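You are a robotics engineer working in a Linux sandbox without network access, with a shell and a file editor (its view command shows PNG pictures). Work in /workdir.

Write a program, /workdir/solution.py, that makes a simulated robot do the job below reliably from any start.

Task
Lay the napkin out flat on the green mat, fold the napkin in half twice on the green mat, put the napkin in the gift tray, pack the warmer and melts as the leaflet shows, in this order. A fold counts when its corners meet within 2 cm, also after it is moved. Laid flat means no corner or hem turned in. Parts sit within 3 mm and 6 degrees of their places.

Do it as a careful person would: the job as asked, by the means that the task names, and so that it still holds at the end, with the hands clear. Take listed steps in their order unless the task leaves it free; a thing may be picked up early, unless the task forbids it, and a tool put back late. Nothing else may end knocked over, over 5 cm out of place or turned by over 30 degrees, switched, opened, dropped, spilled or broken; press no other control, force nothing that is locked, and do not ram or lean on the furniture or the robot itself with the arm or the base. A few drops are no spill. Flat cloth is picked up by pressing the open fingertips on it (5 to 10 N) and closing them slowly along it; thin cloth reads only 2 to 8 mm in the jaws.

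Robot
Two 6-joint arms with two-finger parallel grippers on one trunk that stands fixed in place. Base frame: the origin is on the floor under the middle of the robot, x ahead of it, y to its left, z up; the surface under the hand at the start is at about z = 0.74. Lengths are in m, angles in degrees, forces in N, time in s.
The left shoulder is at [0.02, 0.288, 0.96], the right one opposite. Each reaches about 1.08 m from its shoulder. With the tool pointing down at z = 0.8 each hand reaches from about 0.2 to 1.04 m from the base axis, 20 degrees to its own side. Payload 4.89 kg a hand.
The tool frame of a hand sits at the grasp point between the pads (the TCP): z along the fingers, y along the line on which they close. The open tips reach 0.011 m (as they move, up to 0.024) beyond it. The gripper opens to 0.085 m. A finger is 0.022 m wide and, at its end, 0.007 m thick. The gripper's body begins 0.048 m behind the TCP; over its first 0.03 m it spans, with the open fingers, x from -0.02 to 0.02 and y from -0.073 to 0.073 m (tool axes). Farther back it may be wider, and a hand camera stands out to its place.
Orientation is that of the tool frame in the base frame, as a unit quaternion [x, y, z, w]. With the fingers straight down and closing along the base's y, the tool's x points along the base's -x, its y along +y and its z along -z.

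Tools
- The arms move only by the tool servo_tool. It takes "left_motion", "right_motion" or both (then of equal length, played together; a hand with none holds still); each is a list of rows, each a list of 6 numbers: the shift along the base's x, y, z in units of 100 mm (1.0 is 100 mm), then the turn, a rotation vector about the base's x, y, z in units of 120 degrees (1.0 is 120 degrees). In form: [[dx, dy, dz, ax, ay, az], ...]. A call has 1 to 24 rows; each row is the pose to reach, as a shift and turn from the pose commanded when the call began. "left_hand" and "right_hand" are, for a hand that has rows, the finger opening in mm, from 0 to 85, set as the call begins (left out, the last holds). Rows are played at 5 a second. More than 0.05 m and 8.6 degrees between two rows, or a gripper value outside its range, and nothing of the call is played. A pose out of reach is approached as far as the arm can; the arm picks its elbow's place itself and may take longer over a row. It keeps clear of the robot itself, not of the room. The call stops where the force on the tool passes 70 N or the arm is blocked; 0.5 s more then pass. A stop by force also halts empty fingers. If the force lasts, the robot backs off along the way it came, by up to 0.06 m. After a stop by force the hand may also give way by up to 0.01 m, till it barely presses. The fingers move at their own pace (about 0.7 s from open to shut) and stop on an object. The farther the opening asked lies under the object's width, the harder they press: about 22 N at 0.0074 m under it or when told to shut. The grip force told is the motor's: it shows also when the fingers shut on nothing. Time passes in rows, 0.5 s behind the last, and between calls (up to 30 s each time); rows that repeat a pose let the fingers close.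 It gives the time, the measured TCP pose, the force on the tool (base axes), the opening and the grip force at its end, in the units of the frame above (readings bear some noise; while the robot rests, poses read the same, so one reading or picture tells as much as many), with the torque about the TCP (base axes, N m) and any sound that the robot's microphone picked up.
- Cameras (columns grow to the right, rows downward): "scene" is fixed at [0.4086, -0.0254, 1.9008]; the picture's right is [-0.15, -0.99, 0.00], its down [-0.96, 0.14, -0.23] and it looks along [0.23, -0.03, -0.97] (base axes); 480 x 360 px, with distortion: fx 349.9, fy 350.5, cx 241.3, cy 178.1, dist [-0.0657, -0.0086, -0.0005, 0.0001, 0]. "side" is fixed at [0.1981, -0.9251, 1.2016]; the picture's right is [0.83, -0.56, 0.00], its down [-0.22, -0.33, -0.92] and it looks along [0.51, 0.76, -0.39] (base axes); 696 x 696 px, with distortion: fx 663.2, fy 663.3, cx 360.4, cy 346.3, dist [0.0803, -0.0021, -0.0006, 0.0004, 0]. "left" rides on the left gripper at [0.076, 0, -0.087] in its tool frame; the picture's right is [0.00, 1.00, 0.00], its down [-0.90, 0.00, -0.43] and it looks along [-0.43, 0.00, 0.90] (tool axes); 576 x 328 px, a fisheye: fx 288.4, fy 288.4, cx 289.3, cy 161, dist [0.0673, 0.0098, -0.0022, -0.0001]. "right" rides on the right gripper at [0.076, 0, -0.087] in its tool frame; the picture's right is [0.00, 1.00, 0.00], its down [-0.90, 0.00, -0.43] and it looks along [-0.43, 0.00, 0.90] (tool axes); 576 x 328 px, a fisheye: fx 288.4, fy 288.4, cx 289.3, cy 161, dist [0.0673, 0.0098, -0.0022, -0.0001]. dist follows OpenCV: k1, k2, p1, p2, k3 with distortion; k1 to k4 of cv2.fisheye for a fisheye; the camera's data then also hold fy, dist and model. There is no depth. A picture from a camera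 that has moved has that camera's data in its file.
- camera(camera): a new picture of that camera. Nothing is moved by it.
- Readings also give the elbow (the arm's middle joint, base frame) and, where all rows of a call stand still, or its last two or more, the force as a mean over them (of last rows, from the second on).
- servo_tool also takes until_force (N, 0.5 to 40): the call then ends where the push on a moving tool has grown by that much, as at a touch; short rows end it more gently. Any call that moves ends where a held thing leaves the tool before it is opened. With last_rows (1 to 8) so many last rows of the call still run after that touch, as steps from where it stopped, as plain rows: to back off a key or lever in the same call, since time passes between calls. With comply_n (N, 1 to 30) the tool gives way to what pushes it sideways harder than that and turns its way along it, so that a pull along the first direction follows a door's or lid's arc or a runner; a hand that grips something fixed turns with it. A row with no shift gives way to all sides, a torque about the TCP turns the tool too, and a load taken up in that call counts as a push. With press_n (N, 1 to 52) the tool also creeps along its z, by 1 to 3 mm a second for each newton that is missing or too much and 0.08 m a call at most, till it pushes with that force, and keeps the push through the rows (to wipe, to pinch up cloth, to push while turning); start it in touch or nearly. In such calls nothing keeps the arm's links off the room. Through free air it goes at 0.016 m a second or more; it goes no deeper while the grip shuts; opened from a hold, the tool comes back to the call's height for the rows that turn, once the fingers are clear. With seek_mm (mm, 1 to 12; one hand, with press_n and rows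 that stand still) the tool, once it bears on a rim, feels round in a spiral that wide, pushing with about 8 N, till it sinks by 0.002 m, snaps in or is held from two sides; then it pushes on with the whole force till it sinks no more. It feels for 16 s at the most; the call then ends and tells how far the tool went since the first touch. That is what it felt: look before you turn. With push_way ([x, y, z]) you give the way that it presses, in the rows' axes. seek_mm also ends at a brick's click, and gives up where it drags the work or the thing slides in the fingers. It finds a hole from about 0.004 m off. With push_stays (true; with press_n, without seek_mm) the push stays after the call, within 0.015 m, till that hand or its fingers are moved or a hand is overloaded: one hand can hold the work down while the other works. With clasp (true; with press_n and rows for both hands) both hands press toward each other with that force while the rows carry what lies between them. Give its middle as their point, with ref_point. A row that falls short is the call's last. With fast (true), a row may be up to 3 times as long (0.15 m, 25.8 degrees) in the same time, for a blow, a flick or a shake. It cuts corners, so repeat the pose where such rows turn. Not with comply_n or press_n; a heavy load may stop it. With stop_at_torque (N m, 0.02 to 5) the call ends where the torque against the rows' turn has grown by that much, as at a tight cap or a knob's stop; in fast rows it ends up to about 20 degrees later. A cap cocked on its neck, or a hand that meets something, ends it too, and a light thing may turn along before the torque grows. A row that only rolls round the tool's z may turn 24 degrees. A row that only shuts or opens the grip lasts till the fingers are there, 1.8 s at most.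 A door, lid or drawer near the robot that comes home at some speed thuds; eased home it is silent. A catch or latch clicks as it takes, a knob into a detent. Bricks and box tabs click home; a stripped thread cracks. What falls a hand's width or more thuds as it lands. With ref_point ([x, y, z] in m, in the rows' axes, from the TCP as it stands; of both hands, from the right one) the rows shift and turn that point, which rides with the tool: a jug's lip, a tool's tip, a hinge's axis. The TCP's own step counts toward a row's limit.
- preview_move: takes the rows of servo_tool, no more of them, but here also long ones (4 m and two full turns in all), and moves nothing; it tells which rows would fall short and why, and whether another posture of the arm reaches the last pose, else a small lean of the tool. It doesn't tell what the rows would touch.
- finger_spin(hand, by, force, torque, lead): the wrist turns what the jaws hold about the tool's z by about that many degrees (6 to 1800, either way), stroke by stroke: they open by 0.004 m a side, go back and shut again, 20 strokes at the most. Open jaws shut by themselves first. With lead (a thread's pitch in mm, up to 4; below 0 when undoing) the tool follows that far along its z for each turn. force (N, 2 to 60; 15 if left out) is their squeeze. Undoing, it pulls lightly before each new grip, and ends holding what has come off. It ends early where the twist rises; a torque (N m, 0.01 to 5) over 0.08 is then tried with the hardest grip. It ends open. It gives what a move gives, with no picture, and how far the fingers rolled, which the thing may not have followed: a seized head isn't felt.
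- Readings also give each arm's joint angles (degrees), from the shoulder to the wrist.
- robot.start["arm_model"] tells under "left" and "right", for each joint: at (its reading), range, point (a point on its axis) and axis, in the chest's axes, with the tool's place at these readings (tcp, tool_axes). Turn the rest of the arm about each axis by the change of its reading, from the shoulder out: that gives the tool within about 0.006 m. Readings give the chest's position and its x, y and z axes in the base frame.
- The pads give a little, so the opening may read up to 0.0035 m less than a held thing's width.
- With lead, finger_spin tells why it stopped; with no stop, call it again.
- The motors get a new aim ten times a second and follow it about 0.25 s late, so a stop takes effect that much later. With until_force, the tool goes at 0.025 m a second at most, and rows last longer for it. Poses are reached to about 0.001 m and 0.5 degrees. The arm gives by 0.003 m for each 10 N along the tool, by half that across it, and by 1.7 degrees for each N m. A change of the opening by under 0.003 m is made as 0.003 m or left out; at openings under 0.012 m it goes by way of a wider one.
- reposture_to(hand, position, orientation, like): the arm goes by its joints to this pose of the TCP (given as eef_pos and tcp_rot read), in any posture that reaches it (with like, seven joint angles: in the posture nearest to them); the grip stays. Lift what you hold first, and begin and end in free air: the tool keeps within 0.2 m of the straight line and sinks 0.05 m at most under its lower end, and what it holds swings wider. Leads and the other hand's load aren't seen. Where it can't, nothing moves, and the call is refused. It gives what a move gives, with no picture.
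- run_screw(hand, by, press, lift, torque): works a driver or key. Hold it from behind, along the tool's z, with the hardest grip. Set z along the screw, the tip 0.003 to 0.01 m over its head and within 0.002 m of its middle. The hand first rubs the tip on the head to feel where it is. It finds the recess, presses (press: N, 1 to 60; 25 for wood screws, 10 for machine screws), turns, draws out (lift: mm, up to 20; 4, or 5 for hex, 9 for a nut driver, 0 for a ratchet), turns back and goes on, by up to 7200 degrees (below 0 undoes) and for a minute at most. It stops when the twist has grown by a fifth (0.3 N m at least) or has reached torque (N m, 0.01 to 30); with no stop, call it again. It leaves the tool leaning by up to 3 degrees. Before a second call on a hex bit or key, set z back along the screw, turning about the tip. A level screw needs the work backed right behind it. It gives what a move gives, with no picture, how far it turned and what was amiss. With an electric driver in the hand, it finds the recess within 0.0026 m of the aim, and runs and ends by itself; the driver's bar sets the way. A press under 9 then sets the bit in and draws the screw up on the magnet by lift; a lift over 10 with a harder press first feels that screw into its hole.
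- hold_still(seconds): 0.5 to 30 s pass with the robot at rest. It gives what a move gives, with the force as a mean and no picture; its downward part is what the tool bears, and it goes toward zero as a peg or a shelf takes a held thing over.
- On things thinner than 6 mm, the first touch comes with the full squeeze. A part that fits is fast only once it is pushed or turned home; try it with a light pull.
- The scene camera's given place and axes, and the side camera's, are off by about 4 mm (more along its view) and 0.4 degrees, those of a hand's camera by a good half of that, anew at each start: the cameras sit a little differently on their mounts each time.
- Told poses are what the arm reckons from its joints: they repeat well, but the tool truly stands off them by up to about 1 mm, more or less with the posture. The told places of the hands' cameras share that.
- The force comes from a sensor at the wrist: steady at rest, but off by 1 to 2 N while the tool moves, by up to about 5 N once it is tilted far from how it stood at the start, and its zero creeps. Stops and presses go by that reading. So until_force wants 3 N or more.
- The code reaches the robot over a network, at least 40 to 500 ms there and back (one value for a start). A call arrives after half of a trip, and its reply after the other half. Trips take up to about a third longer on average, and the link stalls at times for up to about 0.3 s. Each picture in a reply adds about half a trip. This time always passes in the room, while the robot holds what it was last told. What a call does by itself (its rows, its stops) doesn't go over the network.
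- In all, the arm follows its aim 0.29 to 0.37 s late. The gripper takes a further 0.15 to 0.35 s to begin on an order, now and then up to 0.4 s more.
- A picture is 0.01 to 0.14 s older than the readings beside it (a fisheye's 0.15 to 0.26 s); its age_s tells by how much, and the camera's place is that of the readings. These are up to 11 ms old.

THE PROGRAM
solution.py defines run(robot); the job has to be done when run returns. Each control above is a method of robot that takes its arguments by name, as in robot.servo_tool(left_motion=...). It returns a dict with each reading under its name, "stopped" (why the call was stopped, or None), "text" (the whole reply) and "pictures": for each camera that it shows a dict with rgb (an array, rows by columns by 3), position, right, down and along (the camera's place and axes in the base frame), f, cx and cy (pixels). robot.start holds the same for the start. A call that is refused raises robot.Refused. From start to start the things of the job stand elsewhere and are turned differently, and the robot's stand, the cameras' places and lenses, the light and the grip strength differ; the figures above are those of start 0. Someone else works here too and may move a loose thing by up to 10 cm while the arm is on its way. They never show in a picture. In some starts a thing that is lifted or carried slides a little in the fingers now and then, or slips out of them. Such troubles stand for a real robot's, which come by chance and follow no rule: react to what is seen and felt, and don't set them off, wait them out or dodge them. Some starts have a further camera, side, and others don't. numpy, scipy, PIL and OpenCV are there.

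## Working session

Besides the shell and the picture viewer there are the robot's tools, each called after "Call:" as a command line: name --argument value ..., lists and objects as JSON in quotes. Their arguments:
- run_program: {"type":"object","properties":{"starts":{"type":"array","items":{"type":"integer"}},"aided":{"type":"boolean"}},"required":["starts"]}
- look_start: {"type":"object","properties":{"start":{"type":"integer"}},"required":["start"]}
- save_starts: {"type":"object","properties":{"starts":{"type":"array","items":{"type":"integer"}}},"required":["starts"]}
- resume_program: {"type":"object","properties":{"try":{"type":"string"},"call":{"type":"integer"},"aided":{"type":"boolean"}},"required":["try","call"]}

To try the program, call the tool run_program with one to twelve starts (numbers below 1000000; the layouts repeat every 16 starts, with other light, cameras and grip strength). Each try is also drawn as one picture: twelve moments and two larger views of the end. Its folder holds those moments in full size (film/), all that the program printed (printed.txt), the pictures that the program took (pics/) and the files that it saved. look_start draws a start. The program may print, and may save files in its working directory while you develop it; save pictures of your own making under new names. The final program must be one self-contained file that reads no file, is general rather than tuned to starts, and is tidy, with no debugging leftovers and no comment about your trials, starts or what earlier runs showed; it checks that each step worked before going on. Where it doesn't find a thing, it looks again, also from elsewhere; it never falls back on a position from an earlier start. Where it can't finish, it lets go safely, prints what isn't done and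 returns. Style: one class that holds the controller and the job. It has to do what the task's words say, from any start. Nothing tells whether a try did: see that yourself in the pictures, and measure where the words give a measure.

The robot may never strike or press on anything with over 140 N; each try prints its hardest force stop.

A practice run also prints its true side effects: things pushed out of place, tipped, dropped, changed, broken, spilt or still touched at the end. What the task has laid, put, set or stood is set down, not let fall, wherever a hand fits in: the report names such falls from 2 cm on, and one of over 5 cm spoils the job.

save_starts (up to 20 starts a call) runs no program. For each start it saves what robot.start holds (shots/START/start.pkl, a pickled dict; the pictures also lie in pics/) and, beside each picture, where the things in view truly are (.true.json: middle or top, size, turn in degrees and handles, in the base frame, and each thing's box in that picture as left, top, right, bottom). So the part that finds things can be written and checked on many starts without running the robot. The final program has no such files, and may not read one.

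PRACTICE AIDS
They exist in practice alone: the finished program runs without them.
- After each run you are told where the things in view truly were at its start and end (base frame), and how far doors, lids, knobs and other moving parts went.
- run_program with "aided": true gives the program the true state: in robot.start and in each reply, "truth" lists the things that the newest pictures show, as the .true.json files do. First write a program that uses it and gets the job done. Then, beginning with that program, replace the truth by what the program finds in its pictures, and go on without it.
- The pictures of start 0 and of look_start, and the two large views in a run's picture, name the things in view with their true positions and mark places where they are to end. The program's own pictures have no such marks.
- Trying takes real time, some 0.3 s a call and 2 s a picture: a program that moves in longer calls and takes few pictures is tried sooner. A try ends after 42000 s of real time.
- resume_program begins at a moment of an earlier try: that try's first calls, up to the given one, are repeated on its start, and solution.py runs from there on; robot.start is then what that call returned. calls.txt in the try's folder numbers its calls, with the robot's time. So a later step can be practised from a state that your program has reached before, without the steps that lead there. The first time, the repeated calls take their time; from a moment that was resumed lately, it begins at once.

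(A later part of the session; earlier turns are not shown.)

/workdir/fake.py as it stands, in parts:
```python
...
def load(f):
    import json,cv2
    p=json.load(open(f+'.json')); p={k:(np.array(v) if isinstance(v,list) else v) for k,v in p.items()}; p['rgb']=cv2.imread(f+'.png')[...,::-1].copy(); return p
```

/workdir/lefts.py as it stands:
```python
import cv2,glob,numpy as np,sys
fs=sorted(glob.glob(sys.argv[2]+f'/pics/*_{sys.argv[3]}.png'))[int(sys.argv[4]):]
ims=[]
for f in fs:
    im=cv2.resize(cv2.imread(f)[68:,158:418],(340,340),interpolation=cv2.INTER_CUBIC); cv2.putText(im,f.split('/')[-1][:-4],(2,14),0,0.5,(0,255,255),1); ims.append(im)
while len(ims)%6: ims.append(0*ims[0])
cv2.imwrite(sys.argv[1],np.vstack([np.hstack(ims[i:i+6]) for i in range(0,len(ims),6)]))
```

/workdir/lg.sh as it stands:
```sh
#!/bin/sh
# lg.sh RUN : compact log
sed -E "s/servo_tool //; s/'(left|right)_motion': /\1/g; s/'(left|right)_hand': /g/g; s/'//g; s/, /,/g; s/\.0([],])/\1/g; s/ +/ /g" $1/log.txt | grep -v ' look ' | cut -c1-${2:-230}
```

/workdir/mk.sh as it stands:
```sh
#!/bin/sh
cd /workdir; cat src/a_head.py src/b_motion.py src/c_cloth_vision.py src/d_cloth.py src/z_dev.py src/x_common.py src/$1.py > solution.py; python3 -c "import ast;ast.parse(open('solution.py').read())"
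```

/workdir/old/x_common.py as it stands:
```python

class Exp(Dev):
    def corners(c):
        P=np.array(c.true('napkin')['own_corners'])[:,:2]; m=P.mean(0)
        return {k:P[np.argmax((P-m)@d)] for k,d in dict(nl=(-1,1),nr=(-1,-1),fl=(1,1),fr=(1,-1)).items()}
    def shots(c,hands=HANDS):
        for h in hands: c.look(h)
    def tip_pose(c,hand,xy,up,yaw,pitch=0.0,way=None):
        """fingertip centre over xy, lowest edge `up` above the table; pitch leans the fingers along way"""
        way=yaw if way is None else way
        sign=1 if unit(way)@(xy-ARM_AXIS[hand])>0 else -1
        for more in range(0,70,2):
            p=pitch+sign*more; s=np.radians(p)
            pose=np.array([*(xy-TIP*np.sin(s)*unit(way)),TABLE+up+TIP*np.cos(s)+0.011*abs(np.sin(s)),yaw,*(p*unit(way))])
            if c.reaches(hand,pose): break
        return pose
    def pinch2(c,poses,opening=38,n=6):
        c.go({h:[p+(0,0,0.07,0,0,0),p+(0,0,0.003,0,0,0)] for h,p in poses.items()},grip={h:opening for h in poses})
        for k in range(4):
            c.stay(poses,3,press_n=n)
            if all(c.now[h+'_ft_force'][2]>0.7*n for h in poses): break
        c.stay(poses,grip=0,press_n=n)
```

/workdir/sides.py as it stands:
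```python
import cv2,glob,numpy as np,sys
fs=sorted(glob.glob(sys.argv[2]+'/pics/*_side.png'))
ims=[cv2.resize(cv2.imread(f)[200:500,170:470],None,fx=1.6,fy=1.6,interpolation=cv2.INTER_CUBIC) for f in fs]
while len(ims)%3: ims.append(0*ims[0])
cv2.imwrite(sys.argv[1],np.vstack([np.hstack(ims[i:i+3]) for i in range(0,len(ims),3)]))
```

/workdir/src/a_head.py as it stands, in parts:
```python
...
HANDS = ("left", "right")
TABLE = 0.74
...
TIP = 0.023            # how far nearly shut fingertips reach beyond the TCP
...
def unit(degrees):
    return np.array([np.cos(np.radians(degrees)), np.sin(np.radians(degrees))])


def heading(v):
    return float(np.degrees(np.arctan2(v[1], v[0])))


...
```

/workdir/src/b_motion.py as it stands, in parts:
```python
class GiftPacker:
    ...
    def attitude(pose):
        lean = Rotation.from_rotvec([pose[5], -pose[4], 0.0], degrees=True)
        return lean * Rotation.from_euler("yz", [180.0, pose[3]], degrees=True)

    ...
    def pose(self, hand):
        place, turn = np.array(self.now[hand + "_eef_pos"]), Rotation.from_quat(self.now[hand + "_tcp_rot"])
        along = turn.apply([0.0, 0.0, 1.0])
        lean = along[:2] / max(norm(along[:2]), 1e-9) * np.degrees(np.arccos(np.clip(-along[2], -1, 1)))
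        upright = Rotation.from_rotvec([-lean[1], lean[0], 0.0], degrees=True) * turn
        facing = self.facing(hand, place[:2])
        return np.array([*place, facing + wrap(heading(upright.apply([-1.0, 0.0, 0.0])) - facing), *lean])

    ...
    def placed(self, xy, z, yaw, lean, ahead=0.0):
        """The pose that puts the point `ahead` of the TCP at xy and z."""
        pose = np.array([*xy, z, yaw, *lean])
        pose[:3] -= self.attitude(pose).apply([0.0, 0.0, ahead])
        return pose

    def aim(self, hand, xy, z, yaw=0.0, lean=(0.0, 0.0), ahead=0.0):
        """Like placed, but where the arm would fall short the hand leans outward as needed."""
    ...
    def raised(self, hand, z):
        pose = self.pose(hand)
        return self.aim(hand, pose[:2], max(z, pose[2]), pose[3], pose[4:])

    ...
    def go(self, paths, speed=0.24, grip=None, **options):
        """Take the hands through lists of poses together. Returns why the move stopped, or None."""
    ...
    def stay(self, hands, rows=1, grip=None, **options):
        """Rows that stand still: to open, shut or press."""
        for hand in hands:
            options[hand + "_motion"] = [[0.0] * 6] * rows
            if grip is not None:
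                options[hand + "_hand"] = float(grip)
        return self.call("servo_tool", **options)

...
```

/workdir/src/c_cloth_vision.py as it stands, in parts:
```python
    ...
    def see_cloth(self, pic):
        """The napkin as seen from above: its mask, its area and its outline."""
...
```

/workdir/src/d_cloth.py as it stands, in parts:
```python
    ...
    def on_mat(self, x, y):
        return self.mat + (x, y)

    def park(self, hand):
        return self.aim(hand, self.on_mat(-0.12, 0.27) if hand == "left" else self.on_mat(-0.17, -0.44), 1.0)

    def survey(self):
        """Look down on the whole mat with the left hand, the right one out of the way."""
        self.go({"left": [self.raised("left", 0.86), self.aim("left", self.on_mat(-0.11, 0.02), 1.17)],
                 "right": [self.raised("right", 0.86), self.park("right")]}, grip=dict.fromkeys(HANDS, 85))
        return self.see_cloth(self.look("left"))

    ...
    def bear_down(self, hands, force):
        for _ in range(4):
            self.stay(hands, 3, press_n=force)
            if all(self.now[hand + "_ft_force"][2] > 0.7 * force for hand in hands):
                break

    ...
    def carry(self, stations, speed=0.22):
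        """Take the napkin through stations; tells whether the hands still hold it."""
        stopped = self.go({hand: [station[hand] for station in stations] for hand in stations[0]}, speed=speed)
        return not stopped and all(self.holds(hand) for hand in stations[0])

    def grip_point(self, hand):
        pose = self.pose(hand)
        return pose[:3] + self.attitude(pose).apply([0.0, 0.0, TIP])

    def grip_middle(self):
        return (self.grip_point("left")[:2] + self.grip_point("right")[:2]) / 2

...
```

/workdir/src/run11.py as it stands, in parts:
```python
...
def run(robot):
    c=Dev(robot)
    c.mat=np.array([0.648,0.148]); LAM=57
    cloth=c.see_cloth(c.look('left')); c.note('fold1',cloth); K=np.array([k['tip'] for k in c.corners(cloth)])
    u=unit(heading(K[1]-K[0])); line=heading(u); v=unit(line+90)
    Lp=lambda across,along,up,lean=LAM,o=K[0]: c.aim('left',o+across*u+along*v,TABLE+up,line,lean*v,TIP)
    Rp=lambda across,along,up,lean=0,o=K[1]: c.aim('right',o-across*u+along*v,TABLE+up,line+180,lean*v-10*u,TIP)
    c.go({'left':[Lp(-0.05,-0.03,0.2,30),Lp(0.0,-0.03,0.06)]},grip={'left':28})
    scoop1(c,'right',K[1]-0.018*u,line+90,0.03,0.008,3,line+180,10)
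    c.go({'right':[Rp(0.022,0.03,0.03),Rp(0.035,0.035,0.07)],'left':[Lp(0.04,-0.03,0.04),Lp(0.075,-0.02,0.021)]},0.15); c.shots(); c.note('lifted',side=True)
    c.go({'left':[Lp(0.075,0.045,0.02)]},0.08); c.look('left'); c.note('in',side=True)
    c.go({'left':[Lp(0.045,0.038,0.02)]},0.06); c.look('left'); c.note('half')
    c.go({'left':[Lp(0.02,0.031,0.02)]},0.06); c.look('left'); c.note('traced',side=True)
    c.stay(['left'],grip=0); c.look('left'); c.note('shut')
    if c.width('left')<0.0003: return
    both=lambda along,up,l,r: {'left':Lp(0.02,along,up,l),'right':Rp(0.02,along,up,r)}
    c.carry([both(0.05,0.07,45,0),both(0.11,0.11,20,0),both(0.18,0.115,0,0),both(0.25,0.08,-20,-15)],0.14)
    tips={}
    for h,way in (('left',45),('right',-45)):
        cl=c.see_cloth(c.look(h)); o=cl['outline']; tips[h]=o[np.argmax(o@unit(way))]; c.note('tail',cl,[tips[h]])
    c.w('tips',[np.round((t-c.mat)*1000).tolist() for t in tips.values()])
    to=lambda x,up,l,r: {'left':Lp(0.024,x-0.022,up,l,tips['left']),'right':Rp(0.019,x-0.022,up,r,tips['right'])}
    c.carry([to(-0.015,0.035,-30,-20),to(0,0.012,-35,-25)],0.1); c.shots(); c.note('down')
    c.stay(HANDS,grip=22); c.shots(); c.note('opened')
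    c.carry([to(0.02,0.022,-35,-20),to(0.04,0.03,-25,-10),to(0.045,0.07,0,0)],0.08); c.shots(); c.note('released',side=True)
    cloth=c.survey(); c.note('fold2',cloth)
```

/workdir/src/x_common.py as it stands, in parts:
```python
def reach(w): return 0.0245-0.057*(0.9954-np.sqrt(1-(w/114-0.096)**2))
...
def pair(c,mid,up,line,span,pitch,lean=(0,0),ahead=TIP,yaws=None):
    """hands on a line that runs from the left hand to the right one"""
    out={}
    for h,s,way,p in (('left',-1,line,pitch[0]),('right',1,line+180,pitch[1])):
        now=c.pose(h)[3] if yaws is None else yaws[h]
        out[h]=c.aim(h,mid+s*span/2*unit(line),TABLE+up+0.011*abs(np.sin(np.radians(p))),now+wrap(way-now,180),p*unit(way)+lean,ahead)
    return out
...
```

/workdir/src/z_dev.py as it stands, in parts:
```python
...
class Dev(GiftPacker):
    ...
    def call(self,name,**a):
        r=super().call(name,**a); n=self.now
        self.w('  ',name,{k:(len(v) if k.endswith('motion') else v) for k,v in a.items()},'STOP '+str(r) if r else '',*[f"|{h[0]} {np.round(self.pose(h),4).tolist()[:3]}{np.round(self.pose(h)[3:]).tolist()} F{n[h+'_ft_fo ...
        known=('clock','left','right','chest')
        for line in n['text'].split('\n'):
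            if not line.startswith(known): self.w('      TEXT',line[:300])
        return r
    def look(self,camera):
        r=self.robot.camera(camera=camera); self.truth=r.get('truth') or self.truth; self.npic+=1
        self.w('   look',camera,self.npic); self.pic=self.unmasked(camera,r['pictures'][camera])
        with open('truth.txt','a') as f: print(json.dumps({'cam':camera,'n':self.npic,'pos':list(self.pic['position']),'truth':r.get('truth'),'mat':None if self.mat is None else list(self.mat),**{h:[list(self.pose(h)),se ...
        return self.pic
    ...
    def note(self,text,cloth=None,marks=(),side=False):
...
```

View /workdir/v/l.png

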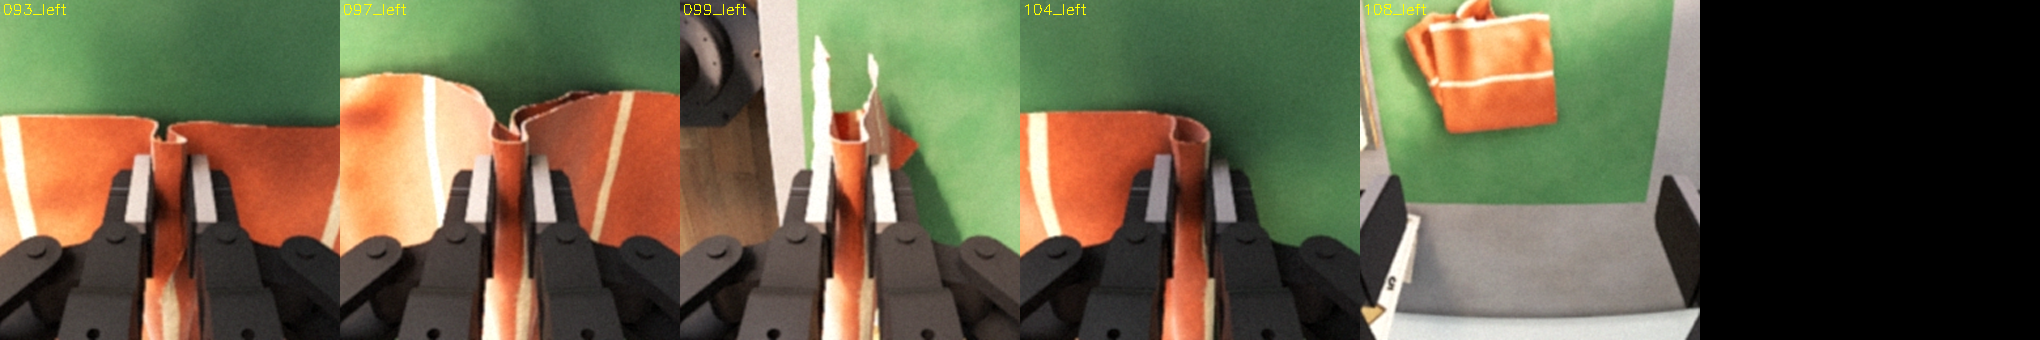

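```bash
cd /workdir
cat >> src/x_common.py <<'E'
def plough(c,edges,inward,deep,stack,pitch,yaws,force=5,gap=0.008,step=0.007):
    """edges: hand -> point of the edge"""
    u=unit(inward)
    def geo(h,w,lift):
        th=np.arcsin(min(lift/(w+0.007),0.2)); p=pitch[h]
        return c.aim(h,edges[h]+(deep-w/2)*u,TABLE+(w/2+0.007)*np.sin(th)+0.011*abs(np.sin(np.radians(p))),yaws[h],np.degrees(th)*u+p*unit(yaws[h]),reach(w*1000))
    w0=deep+gap; P={h:geo(h,w0,stack+0.0005) for h in edges}; up=lambda z: np.array([0,0,z,0,0,0])
    if c.go({h:[c.raised(h,0.84),P[h]+up(0.04)] for h in edges},grip=dict.fromkeys(edges,w0*1000)): return False
    c.go({h:P[h]+up(0.002) for h in edges},0.15); c.bear_down(edges,force)
    ws=list(np.linspace(w0,0.013,int(round((w0-0.013)/step))+1)[1:])+[0.004]
    for k,w in enumerate(ws):
        a={}
        for h in edges:
            Q=geo(h,w,stack+0.0005+0.0002*k)
            a[h+'_motion']=[[*((Q[:3]-P[h][:3])*10).tolist(),*((c.attitude(Q)*c.attitude(P[h]).inv()).as_rotvec(degrees=True)/120).tolist()]]; a[h+'_hand']=float(w*1000*(w>0.01)); P[h]=Q
        c.call('servo_tool',press_n=force,**a)
        if k==1: c.look('left'); c.note('half')
    c.shots(); c.note('ploughed')
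    return True
E
cat > src/run15.py <<'E'
def run(robot):
    c=Dev(robot)
    c.mat=np.array([0.648,0.148]); P=(0,0)
    cloth=c.see_cloth(c.look('left')); c.note('fold1',cloth); K=np.array([k['tip'] for k in c.corners(cloth)])
    line=heading(K[1]-K[0]); u=unit(line)
    for P in ((0,0),(0,14)):
        if plough(c,{'left':K[0]+0.02*u,'right':K[1]-0.017*u},line+90,0.033,0.0016,dict(zip(HANDS,P)),{'left':line,'right':line+180}): break
    F,span=c.grip_middle(),c.span(); inset=(c.grip_point('left')[:2]-K[0])@u
    at=lambda x,up,lean=0: pair(c,F+(x,0),up,line,span,P,(lean,0))
    c.carry([at(0.01,0.025),at(0.04,0.06),at(0.09,0.1),at(0.15,0.11),at(0.22,0.075,-15)],0.14)
    tips={}
    for h,way in (('left',45),('right',-45)):
        cl=c.see_cloth(c.look(h)); o=cl['outline']; tips[h]=o[np.argmax(o@unit(way))]; c.note('tail',cl,[tips[h]])
    c.w('tips',[np.round((t-c.mat)*1000).tolist() for t in tips.values()])
    line=heading(tips['right']-tips['left']); G=tips['left']+(inset+span/2+0.004)*unit(line)-0.022*unit(line+90)
    to=lambda x,up,lean: pair(c,G+(x,0),up,line,span,P,(lean,0))
    c.carry([to(-0.015,0.035,-20),to(0,0.011,-20)],0.1)
    c.stay(HANDS,grip=24); c.look('left'); c.note('opened')
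    c.carry([to(0.015,0.013,-10),to(0.036,0.013,0),to(0.04,0.04,0)],0.08); c.shots(); c.note('released')
    c.go(to(0.0,0.035,0),grip=dict.fromkeys(HANDS,0)); c.go({h:[to(0.005,0.012,0)[h],to(0.022,0.005,0)[h]] for h in HANDS},0.06); c.bear_down(HANDS,8); c.look('left'); c.note('pressed')
    c.go(to(0.022,0.05,0)); c.shots(); c.note('ironed')
    cloth=c.survey(); c.note('fold2',cloth); K=np.array([k['tip'] for k in c.corners(cloth)]); c.w('K',np.round((K-c.mat)*1000).tolist())
    line=heading(K[1]-K[0]); u=unit(line)
    plough(c,{'left':K[0]+0.019*u,'right':K[1]-0.017*u},line+90,0.032,0.0032,dict(zip(HANDS,P)),{'left':line,'right':line+180})
    start,span=c.grip_middle(),c.span(); bay=c.on_mat(-0.113,-0.355)
    at=lambda o,al,up,ln=-90: pair(c,o+(al,0),up,ln,span,P)
    c.carry([at(start,0.005,0.025,line),at(start,0.025,0.06,line),at(start,0.07,0.14),at(start,0.08,0.2),at(bay,0.12,0.2)],0.14); c.shots(); c.note('hang',side=True)
    c.carry([at(bay,0.115,0.15),at(bay,0.06,0.12),at(bay,-0.01,0.06),at(bay,-0.056,0.028)],0.12); c.look('left'); c.note('in',side=True)
    c.stay(HANDS,grip=30)
    c.go({'left':[c.raised('left',0.86),c.park('left')],'right':[c.raised('right',0.86),c.aim('right',c.on_mat(-0.16,-0.355),0.98)]}); c.look('right'); c.note('end',side=True)
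E
./mk.sh run15
```

```text
(no output)
```

Call:
resume_program --try "011_start8" --call 55 --aided true

```text
start 8: the program ran to its end; ended at 188 s after 54 calls; force stops 0; side effects: none; picture: runs/026_start8/film.png
truly, at the start (base frame, m): napkin middle [0.666, 0.094, 0.764], its own corners [[0.575, 0.089, 0.742], [0.624, -0.003, 0.741], [0.619, 0.026, 0.744], [0.714, 0.221, 0.754]], 21% lying open; green mat top [0.648, 0.148, 0.74], turned -90.0 degrees; gift tray top [0.535, -0.207, 0.758], turned -90.0 degrees; beeswax tealight middle [0.488, -0.377, 0.764], turned -90.0 degrees; melt warmer middle [0.691, -0.377, 0.781], turned -73.0 degrees; warmer dish middle [0.72, -0.478, 0.762], turned 21.0 degrees; pink wax melt middle [0.574, -0.464, 0.762], turned 95.0 degrees; green wax melt middle [0.602, -0.396, 0.762], turned -163.0 degrees; orange wax melt middle [0.509, -0.512, 0.762], turned -90.0 degrees; purple wax melt middle [0.521, -0.449, 0.762], turned 180.0 degrees; red wax melt middle [0.423, -0.405, 0.762], turned 90.0 degrees; gift tray middle [0.582, -0.207, 0.765], turned -90.0 degrees; gift board middle [0.586, -0.322, 0.746], turned -90.0 degrees; gift leaflet middle [0.929, -0.262, 0.873], turned -107.0 degrees
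truly, at the end (base frame, m): napkin middle [0.548, -0.197, 0.762], its own corners [[0.598, -0.11, 0.778], [0.614, -0.123, 0.759], [0.638, -0.115, 0.765], [0.592, -0.117, 0.774]], 27% lying open; green mat top [0.648, 0.148, 0.74], turned -90.0 degrees; gift tray top [0.534, -0.207, 0.758], turned -90.0 degrees; beeswax tealight middle [0.488, -0.377, 0.764], turned -90.0 degrees; melt warmer middle [0.691, -0.377, 0.781], turned -73.0 degrees; warmer dish middle [0.72, -0.478, 0.762], turned 21.0 degrees; pink wax melt middle [0.574, -0.464, 0.762], turned 95.0 degrees; green wax melt middle [0.602, -0.396, 0.762], turned -163.0 degrees; orange wax melt middle [0.508, -0.512, 0.762], turned -90.0 degrees; purple wax melt middle [0.521, -0.449, 0.762], turned 180.0 degrees; red wax melt middle [0.423, -0.405, 0.762], turned 90.0 degrees; gift tray middle [0.582, -0.207, 0.765], turned -90.0 degrees; gift board middle [0.586, -0.322, 0.746], turned -90.0 degrees
```

```bash
cd /workdir; ./lg.sh runs/026_start8 260 | grep -E ' N[0-9]|K |tips|g0,|g0}|g0.0[,}]|STOP|TEXT|probe'; python3 lefts.py v/l.png runs/026_start8 left 1;python3 lefts.py v/r.png runs/026_start8 right 0; python3 sides.py v/s.png runs/026_start8
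```

```text
[3s c112.4] N1 fold1 area 0.0576 TRUE open 0.5 top 0.753 [[-188,52,4],[144,52,1],[142,59,1],[-188,56,5]]
[114s c122.7] N2 half TRUE open 0.49 top 0.753 [[-184,52,2],[144,52,1],[142,59,1],[-185,54,6]]
[183s c128.4] {press_n: 5,left1,g0,right1,g0.0} |l [0.4837,0.1802,0.7648][-89,12,0] F[0.1,-0.2,2.8] w0.0019 g33.7 |r [0.4869,0.0525,0.7663][91,12,0] F[-1.6,-1.6,7.1] w0.0034 g8.6
[192s c128.4] N3 ploughed TRUE open 0.47 top 0.762 [[-162,49,0],[144,52,1],[143,59,1],[-160,53,4]]
[221s c132.4] N4 tail area 0.0150 TRUE open 0.29 top 0.828 [[-72,-47,1],[144,52,1],[143,59,1],[61,54,76]]
[225s c132.4] N5 tail area 0.0098 TRUE open 0.29 top 0.828 [[-72,-47,1],[144,52,1],[143,59,1],[61,54,76]]
[225s c132.4] tips [[140,59],[145,-105]]
[254s c136.7] N6 opened TRUE open 0.27 top 0.767 [[-22,-48,18],[146,52,1],[145,59,1],[120,53,24]]
[269s c139.2] N7 released TRUE open 0.26 top 0.77 [[11,-77,17],[161,50,1],[158,56,1],[147,51,16]]
[272s c141.7] {left1,g0,right1,g0.0} |l [0.7673,0.1827,0.7985][-89,0,-0] F[-0.7,-1.3,-0.2] w0.0 g27.5 |r [0.7711,0.0551,0.7977][92,-0,-0] F[-0.9,-0.1,-0.1] w0.0 g27.3
[295s c145.1] N8 pressed TRUE open 0.26 top 0.777 [[23,-79,13],[161,50,0],[158,56,4],[154,52,14]]
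[308s c146.6] N9 ironed TRUE open 0.26 top 0.769 [[23,-78,14],[161,50,1],[158,56,1],[150,52,16]]
[316s c151] N10 fold2 area 0.0283 TRUE open 0.26 top 0.769 [[23,-78,14],[161,50,1],[158,56,1],[150,52,16]]
[316s c151] K [[-1,23],[28,-139],[193,-109],[151,53]]
[377s c164.9] N11 half TRUE open 0.26 top 0.765 [[21,-75,17],[163,49,1],[161,56,1],[152,52,16]]
[439s c170.6] {press_n: 5,left1,g0,right1,g0.0} |l [0.6758,0.1564,0.7653][-80,12,2] F[-1,-1,5.5] w0.0057 g6.9 |r [0.6967,0.0296,0.7648][100,11,2] F[-3.2,-1.1,4.6] w0.0042 g5.1
[451s c170.6] N12 ploughed TRUE open 0.25 top 0.766 [[29,-71,19],[182,51,1],[180,57,1],[157,56,16]]
[526s c176.8] N13 hang TRUE open 0.06 top 0.952 [[18,-259,80],[1,-271,33],[25,-268,34],[23,-263,69]]
[578s c181.1] N14 in TRUE open 0.25 top 0.782 [[-52,-257,35],[-34,-271,19],[-10,-263,25],[-59,-265,33]]
[622s c187.6] N15 end TRUE open 0.27 top 0.778 [[-50,-258,38],[-34,-271,19],[-10,-263,25],[-56,-265,34]]
```

View /workdir/v/l.png

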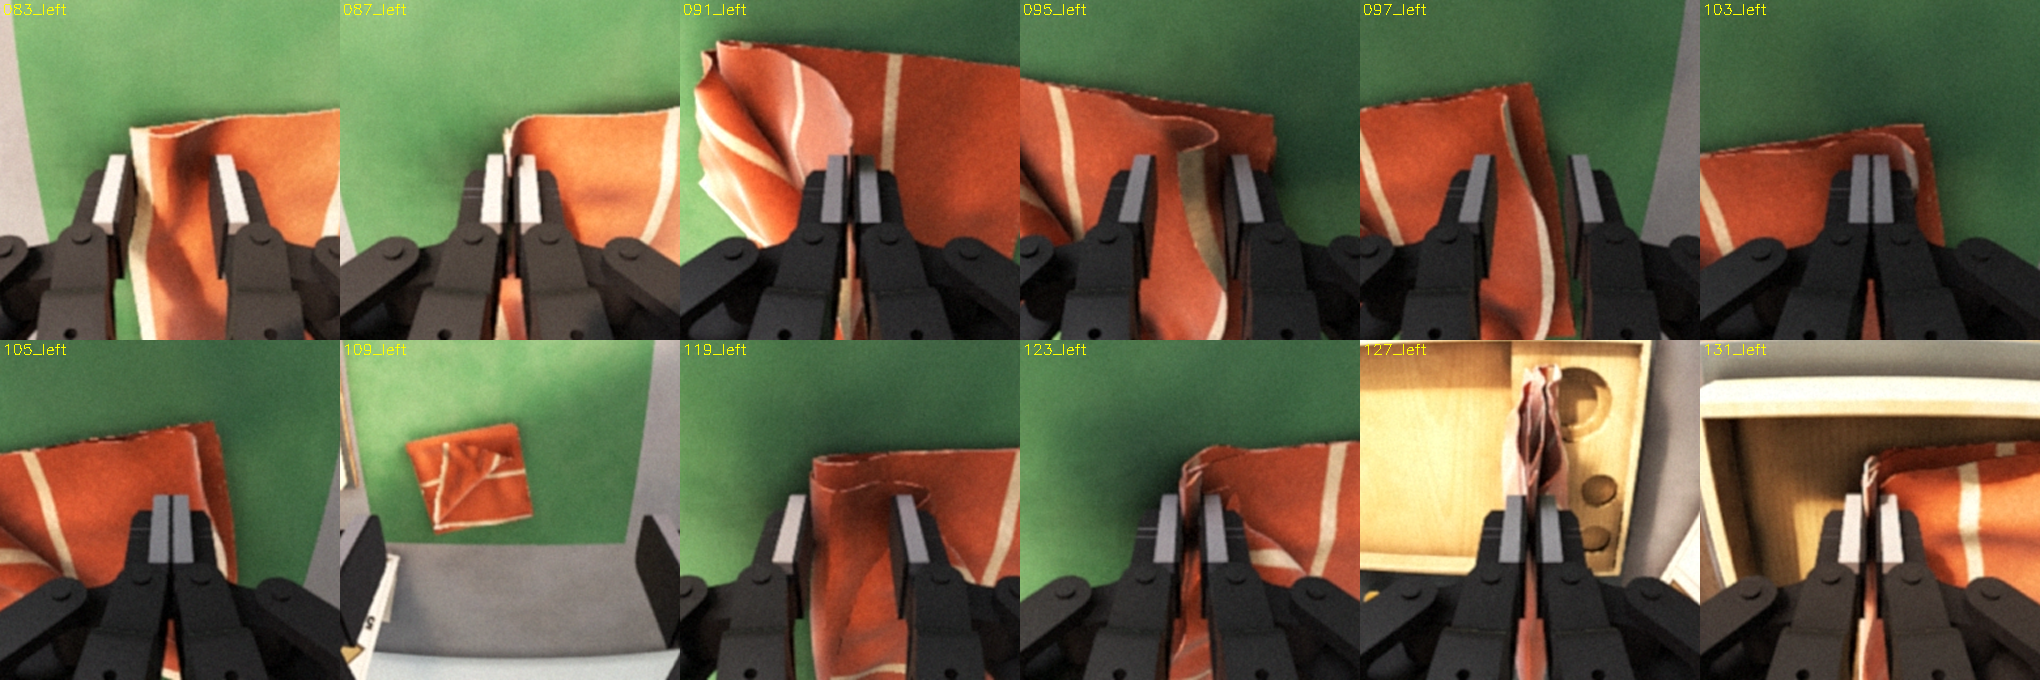

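```bash
cd /workdir
python3 - <<'E'
import pickle
s=pickle.load(open('shots/8/start.pkl','rb'))
m=s['arm_model']['left']
for k,v in m.items():
    if isinstance(v,list) and isinstance(v[0],dict):
        for j in v: print(j)
    else: print(k,v)
E
cat > src/run16.py <<'E'
def run(robot):
    c=Dev(robot)
    def pv(h,p):
        o=c.pose(h); t=c.robot.preview_move(**{h+'_motion':[[*((p[:3]-o[:3])*10).tolist(),*((c.attitude(p)*c.attitude(o).inv()).as_rotvec(degrees=True)/120).tolist()]]})['text']
        return 'ok' if 'every row' in t else t[:230].replace('\n',' ')
    c.go({'right':c.aim('right',np.array([0.45,-0.4]),1.0),'left':c.aim('left',np.array([0.55,0.2]),0.98,-90)})
    for way in (0,-45,-90):
        for yaw in (way-90,way+90):
            c.go({'left':c.aim('left',np.array([0.58,0.2]),0.95,np.clip(yaw,-170,100),30*unit(way))})
            for x in (0.42,0.47,0.52,0.6):
                c.w('left',way,yaw,x,pv('left',c.placed(np.array([x,0.19]),0.76,yaw,55*unit(way),TIP)))
    c.go({'left':c.aim('left',np.array([0.58,0.2]),0.95,-90)})
    c.go({'left':c.placed(np.array([0.43,0.2]),0.9,-89,(57,1),TIP)}); c.w(c.now['text'][:900])
    c.go({'left':c.placed(np.array([0.43,0.13]),0.9,-89,(57,1),TIP)}); c.w(c.now['text'][:900])
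    c.look('side')
E
./mk.sh run16
```

```text
at [10.56, 16.34, 0.0, 82.58, 98.9, 89.98, 10.56]
range [[-170.0, 170.0], [-95.0, 112.0], [0.0, 0.0], [2.0, 164.0], [-66.0, 273.0], [-170.0, 170.0], [-175.0, 175.0]]
point [[0.06, 0.42, 0.0], [0.0347, 0.2843, 0.0], [0.0347, 0.2843, 0.0], [0.1763, 0.3912, 0.4078], [0.557, 0.3202, 0.347], [0.5337, 0.1953, 0.347], [0.632, 0.177, 0.247]]
axis [[0.0, 0.0, -1.0], [0.1834, 0.983, 0.0], [0.0, 0.0, 0.0], [0.1834, 0.983, 0.0], [-0.1834, -0.983, 0.0], [0.983, -0.1834, -0.0004], [0.0004, 0.0003, 1.0]]
slides [False, False, False, False, False, False, False]
tcp [0.6319, 0.1769, 0.1049]
tool_axes [[-1.0, 0.0001, 0.0004], [0.0001, 1.0, -0.0003], [-0.0004, -0.0003, -1.0]]
```

Call:
run_program --starts '[1]'

```text
start 1: the program ran to its end; ended at 46 s after 37 calls; force stops 0; side effects: none; picture: runs/027_start1/film.png
truly, at the start (base frame, m): napkin middle [0.806, 0.08, 0.762], its own corners [[0.712, 0.128, 0.741], [0.775, 0.023, 0.741], [0.767, 0.044, 0.778], [0.95, 0.137, 0.741]], 23% lying open; green mat top [0.798, 0.148, 0.74], turned -90.0 degrees; gift tray top [0.685, -0.207, 0.758], turned -90.0 degrees; beeswax tealight middle [0.638, -0.377, 0.764], turned -90.0 degrees; melt warmer middle [0.819, -0.397, 0.781], turned -90.0 degrees; warmer dish middle [0.833, -0.477, 0.762], turned -19.0 degrees; pink wax melt middle [0.881, -0.359, 0.762], turned -55.0 degrees; green wax melt middle [0.729, -0.372, 0.762], turned -90.0 degrees; orange wax melt middle [0.659, -0.512, 0.762], turned -90.0 degrees; purple wax melt middle [0.691, -0.423, 0.762], turned -19.0 degrees; red wax melt middle [0.569, -0.381, 0.762], turned 104.0 degrees; gift tray middle [0.732, -0.207, 0.765], turned -90.0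 degrees; gift board middle [0.736, -0.322, 0.746], turned -90.0 degrees; gift leaflet middle [1.047, -0.301, 0.873], turned -86.0 degrees
truly, at the end (base frame, m): napkin middle [0.806, 0.08, 0.762], its own corners [[0.712, 0.128, 0.741], [0.775, 0.023, 0.741], [0.767, 0.044, 0.778], [0.95, 0.137, 0.741]], 23% lying open; green mat top [0.798, 0.148, 0.74], turned -90.0 degrees; gift tray top [0.685, -0.207, 0.758], turned -90.0 degrees; beeswax tealight middle [0.638, -0.377, 0.764], turned -90.0 degrees; melt warmer middle [0.819, -0.397, 0.781], turned -90.0 degrees; warmer dish middle [0.833, -0.477, 0.762], turned -19.0 degrees; pink wax melt middle [0.881, -0.359, 0.762], turned -55.0 degrees; green wax melt middle [0.729, -0.372, 0.762], turned -90.0 degrees; orange wax melt middle [0.659, -0.512, 0.762], turned -90.0 degrees; purple wax melt middle [0.691, -0.423, 0.762], turned -19.0 degrees; red wax melt middle [0.569, -0.381, 0.762], turned 104.0 degrees; gift board middle [0.736, -0.322, 0.746], turned -90.0 degrees; gift tray middle [0.732, -0.207, 0.765], turned -90.0 degrees
```

```bash
cd /workdir; ./lg.sh runs/027_start1 330 | grep -v '^right\|^chest'
```

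```text
[11s c3.4] {right13,left13} |l [0.5497,0.1998,0.98][-90,0,0] F[0.3,0.4,-0.2] w0.085 g0.1 |r [0.4502,-0.3997,0.9996][0,0,0] F[0.4,-0.3,-0.1] w0.085 g0.1
[16s c5.1] {left5} |l [0.581,0.1999,0.9499][-90,30,-0] F[0.3,-0.5,0.9] w0.085 g0.0
[17s c5.1] left 0 -90 0.42 left hand would fall short: row 1 (row 1: the arm would meet the robots body; short by 0.025 m and 2.0 degrees; no clear posture reaches the last pose from here; it does with the tool turned by [0,15,0] degrees about the 
[18s c5.1] left 0 -90 0.47 left hand would fall short: row 1 (row 1: the arm would meet the robots body; short by 0.008 m and 1.0 degrees; no clear posture reaches the last pose from here; it does with the tool turned by [0,15,0] degrees about the 
[18s c5.1] left 0 -90 0.52 ok
[19s c5.1] left 0 -90 0.6 ok
[37s c11.1] {left24} |l [0.5795,0.2008,0.95][90,30,0] F[0.4,-0.6,1] w0.085 g0.1
[37s c11.1] left 0 90 0.42 left hand would fall short: row 1 (row 1: the arm would meet the robots body; short by 0.026 m and 3.0 degrees; no clear posture reaches the last pose from here; it does with the tool turned by [0,-15,0] degrees about the
[38s c11.1] left 0 90 0.47 left hand would fall short: row 1 (row 1: the arm would meet the robots body; short by 0.01 m and 1.0 degrees; no clear posture reaches the last pose from here; it does with the tool turned by [0,-15,0] degrees about the 
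[38s c11.1] left 0 90 0.52 ok
[39s c11.1] left 0 90 0.6 ok
[47s c15.2] {left15} |l [0.5799,0.1997,0.95][-23,25,-11] F[0.6,-0.6,0.3] w0.085 g0.0
[55s c19] {left15} |l [0.5798,0.1993,0.95][-135,21,-21] F[1,-0.4,-0.1] w0.085 g0.0
[56s c19] left -45 -135 0.42 left hand would fall short: row 1 (row 1: the arm would meet the robots body; short by 0.048 m and 5.0 degrees; no clear posture reaches the last pose from here; it does with the tool turned by [6,-6,12] degrees about the
[56s c19] left -45 -135 0.47 left hand would fall short: row 1 (row 1: the arm would meet the robots body; short by 0.013 m and 2.0 degrees; no clear posture reaches the last pose from here; it does with the tool turned by [11,11,0] degrees about the
[56s c19] left -45 -135 0.52 ok
[57s c19] left -45 -135 0.6 ok
[67s c24.9] {left24} |l [0.5796,0.2001,0.9504][45,21,-21] F[1,-0.2,-0.2] w0.085 g0.0
[68s c24.9] left -45 45 0.42 left hand would fall short: row 1 (row 1: the arm would meet the robots body; short by 0.048 m and 5.0 degrees; no clear posture reaches the last pose from here; it does with the tool turned by [-11,-11,0] degrees about t
[68s c24.9] left -45 45 0.47 left hand would fall short: row 1 (row 1: the arm would meet the robots body; short by 0.013 m and 2.0 degrees; no clear posture reaches the last pose from here; it does with the tool turned by [-6,6,-12] degrees about th
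[68s c24.9] left -45 45 0.52 ok
[69s c24.9] left -45 45 0.6 ok
[76s c29.1] {left15} |l [0.58,0.1998,0.9498][-66,11,-26] F[1.1,-0.2,-0.3] w0.085 g0.0
[82s c32.7] {left14} |l [0.5808,0.2006,0.9497][-170,-0,-30] F[1.2,0.3,-0.6] w0.085 g0.0
[83s c32.7] left -90 -180 0.42 left hand would fall short: row 1 (row 1: joint 6 at its end (1 is at the shoulder); short by 0.226 m and 25.0 degrees; another posture of the arm reaches the last pose)
[83s c32.7] left -90 -180 0.47 left hand would fall short: row 1 (row 1: joint 6 at its end (1 is at the shoulder); short by 0.197 m and 25.0 degrees; another posture of the arm reaches the last pose)
[84s c32.7] left -90 -180 0.52 left hand would fall short: row 1 (row 1: joint 6 at its end (1 is at the shoulder); short by 0.175 m and 25.0 degrees; another posture of the arm reaches the last pose)
[84s c32.7] left -90 -180 0.6 left hand would fall short: row 1 (row 1: joint 6 at its end (1 is at the shoulder); short by 0.167 m and 25.0 degrees; another posture of the arm reaches the last pose)
[95s c38.4] {left23} |l [0.5796,0.1996,0.9497][0,0,-30] F[1.1,-0.1,-0.5] w0.085 g0.1
[96s c38.4] left -90 0 0.42 ok
[96s c38.4] left -90 0 0.47 ok
[97s c38.4] left -90 0 0.52 ok
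[97s c38.4] left -90 0 0.6 ok
[106s c42.1] {left13} |l [0.5805,0.1997,0.9506][-90,-0,0] F[0,0.3,-0.3] w0.085 g0.0
[112s c44.7] {left9} |l [0.4101,0.2002,0.9123][-89,57,1] F[0.3,-1,1.4] w0.085 g0.0
[112s c44.7] clock: 44.7
left_eef_pos: [0.4101,0.2002,0.9123]
left_tcp_rot: [0.616,0.625,0.342,0.336]
left_ft_force: [0.3,-1,1.4]
left_wrist_torque: [0.06,0.19,0.15]
left_width: 0.085
left_grasp_force: 0.0
left_joint angles: [26.5,22,0,156.1,232.3,112.8,-74.3]
left_elbow: [0.2,0.3432,1.354]
left joints allow a turn about the tools z of: [100,-250]
[115s c45.9] {left2} |l [0.411,0.1295,0.9125][-89,57,1] F[0.6,-1,1] w0.085 g0.0
[115s c45.9] clock: 45.9
left_eef_pos: [0.411,0.1295,0.9125]
left_tcp_rot: [0.616,0.628,0.34,0.334]
left_ft_force: [0.6,-1,1]
left_wrist_torque: [0.06,0.19,0.12]
left_width: 0.085
left_grasp_force: 0.0
left_joint angles: [39.3,22.2,0,146.7,218.4,122.9,-65.1]
left_elbow: [0.18,0.3131,1.3531]
left joints allow a turn about the tools z of: [110,-240]
```

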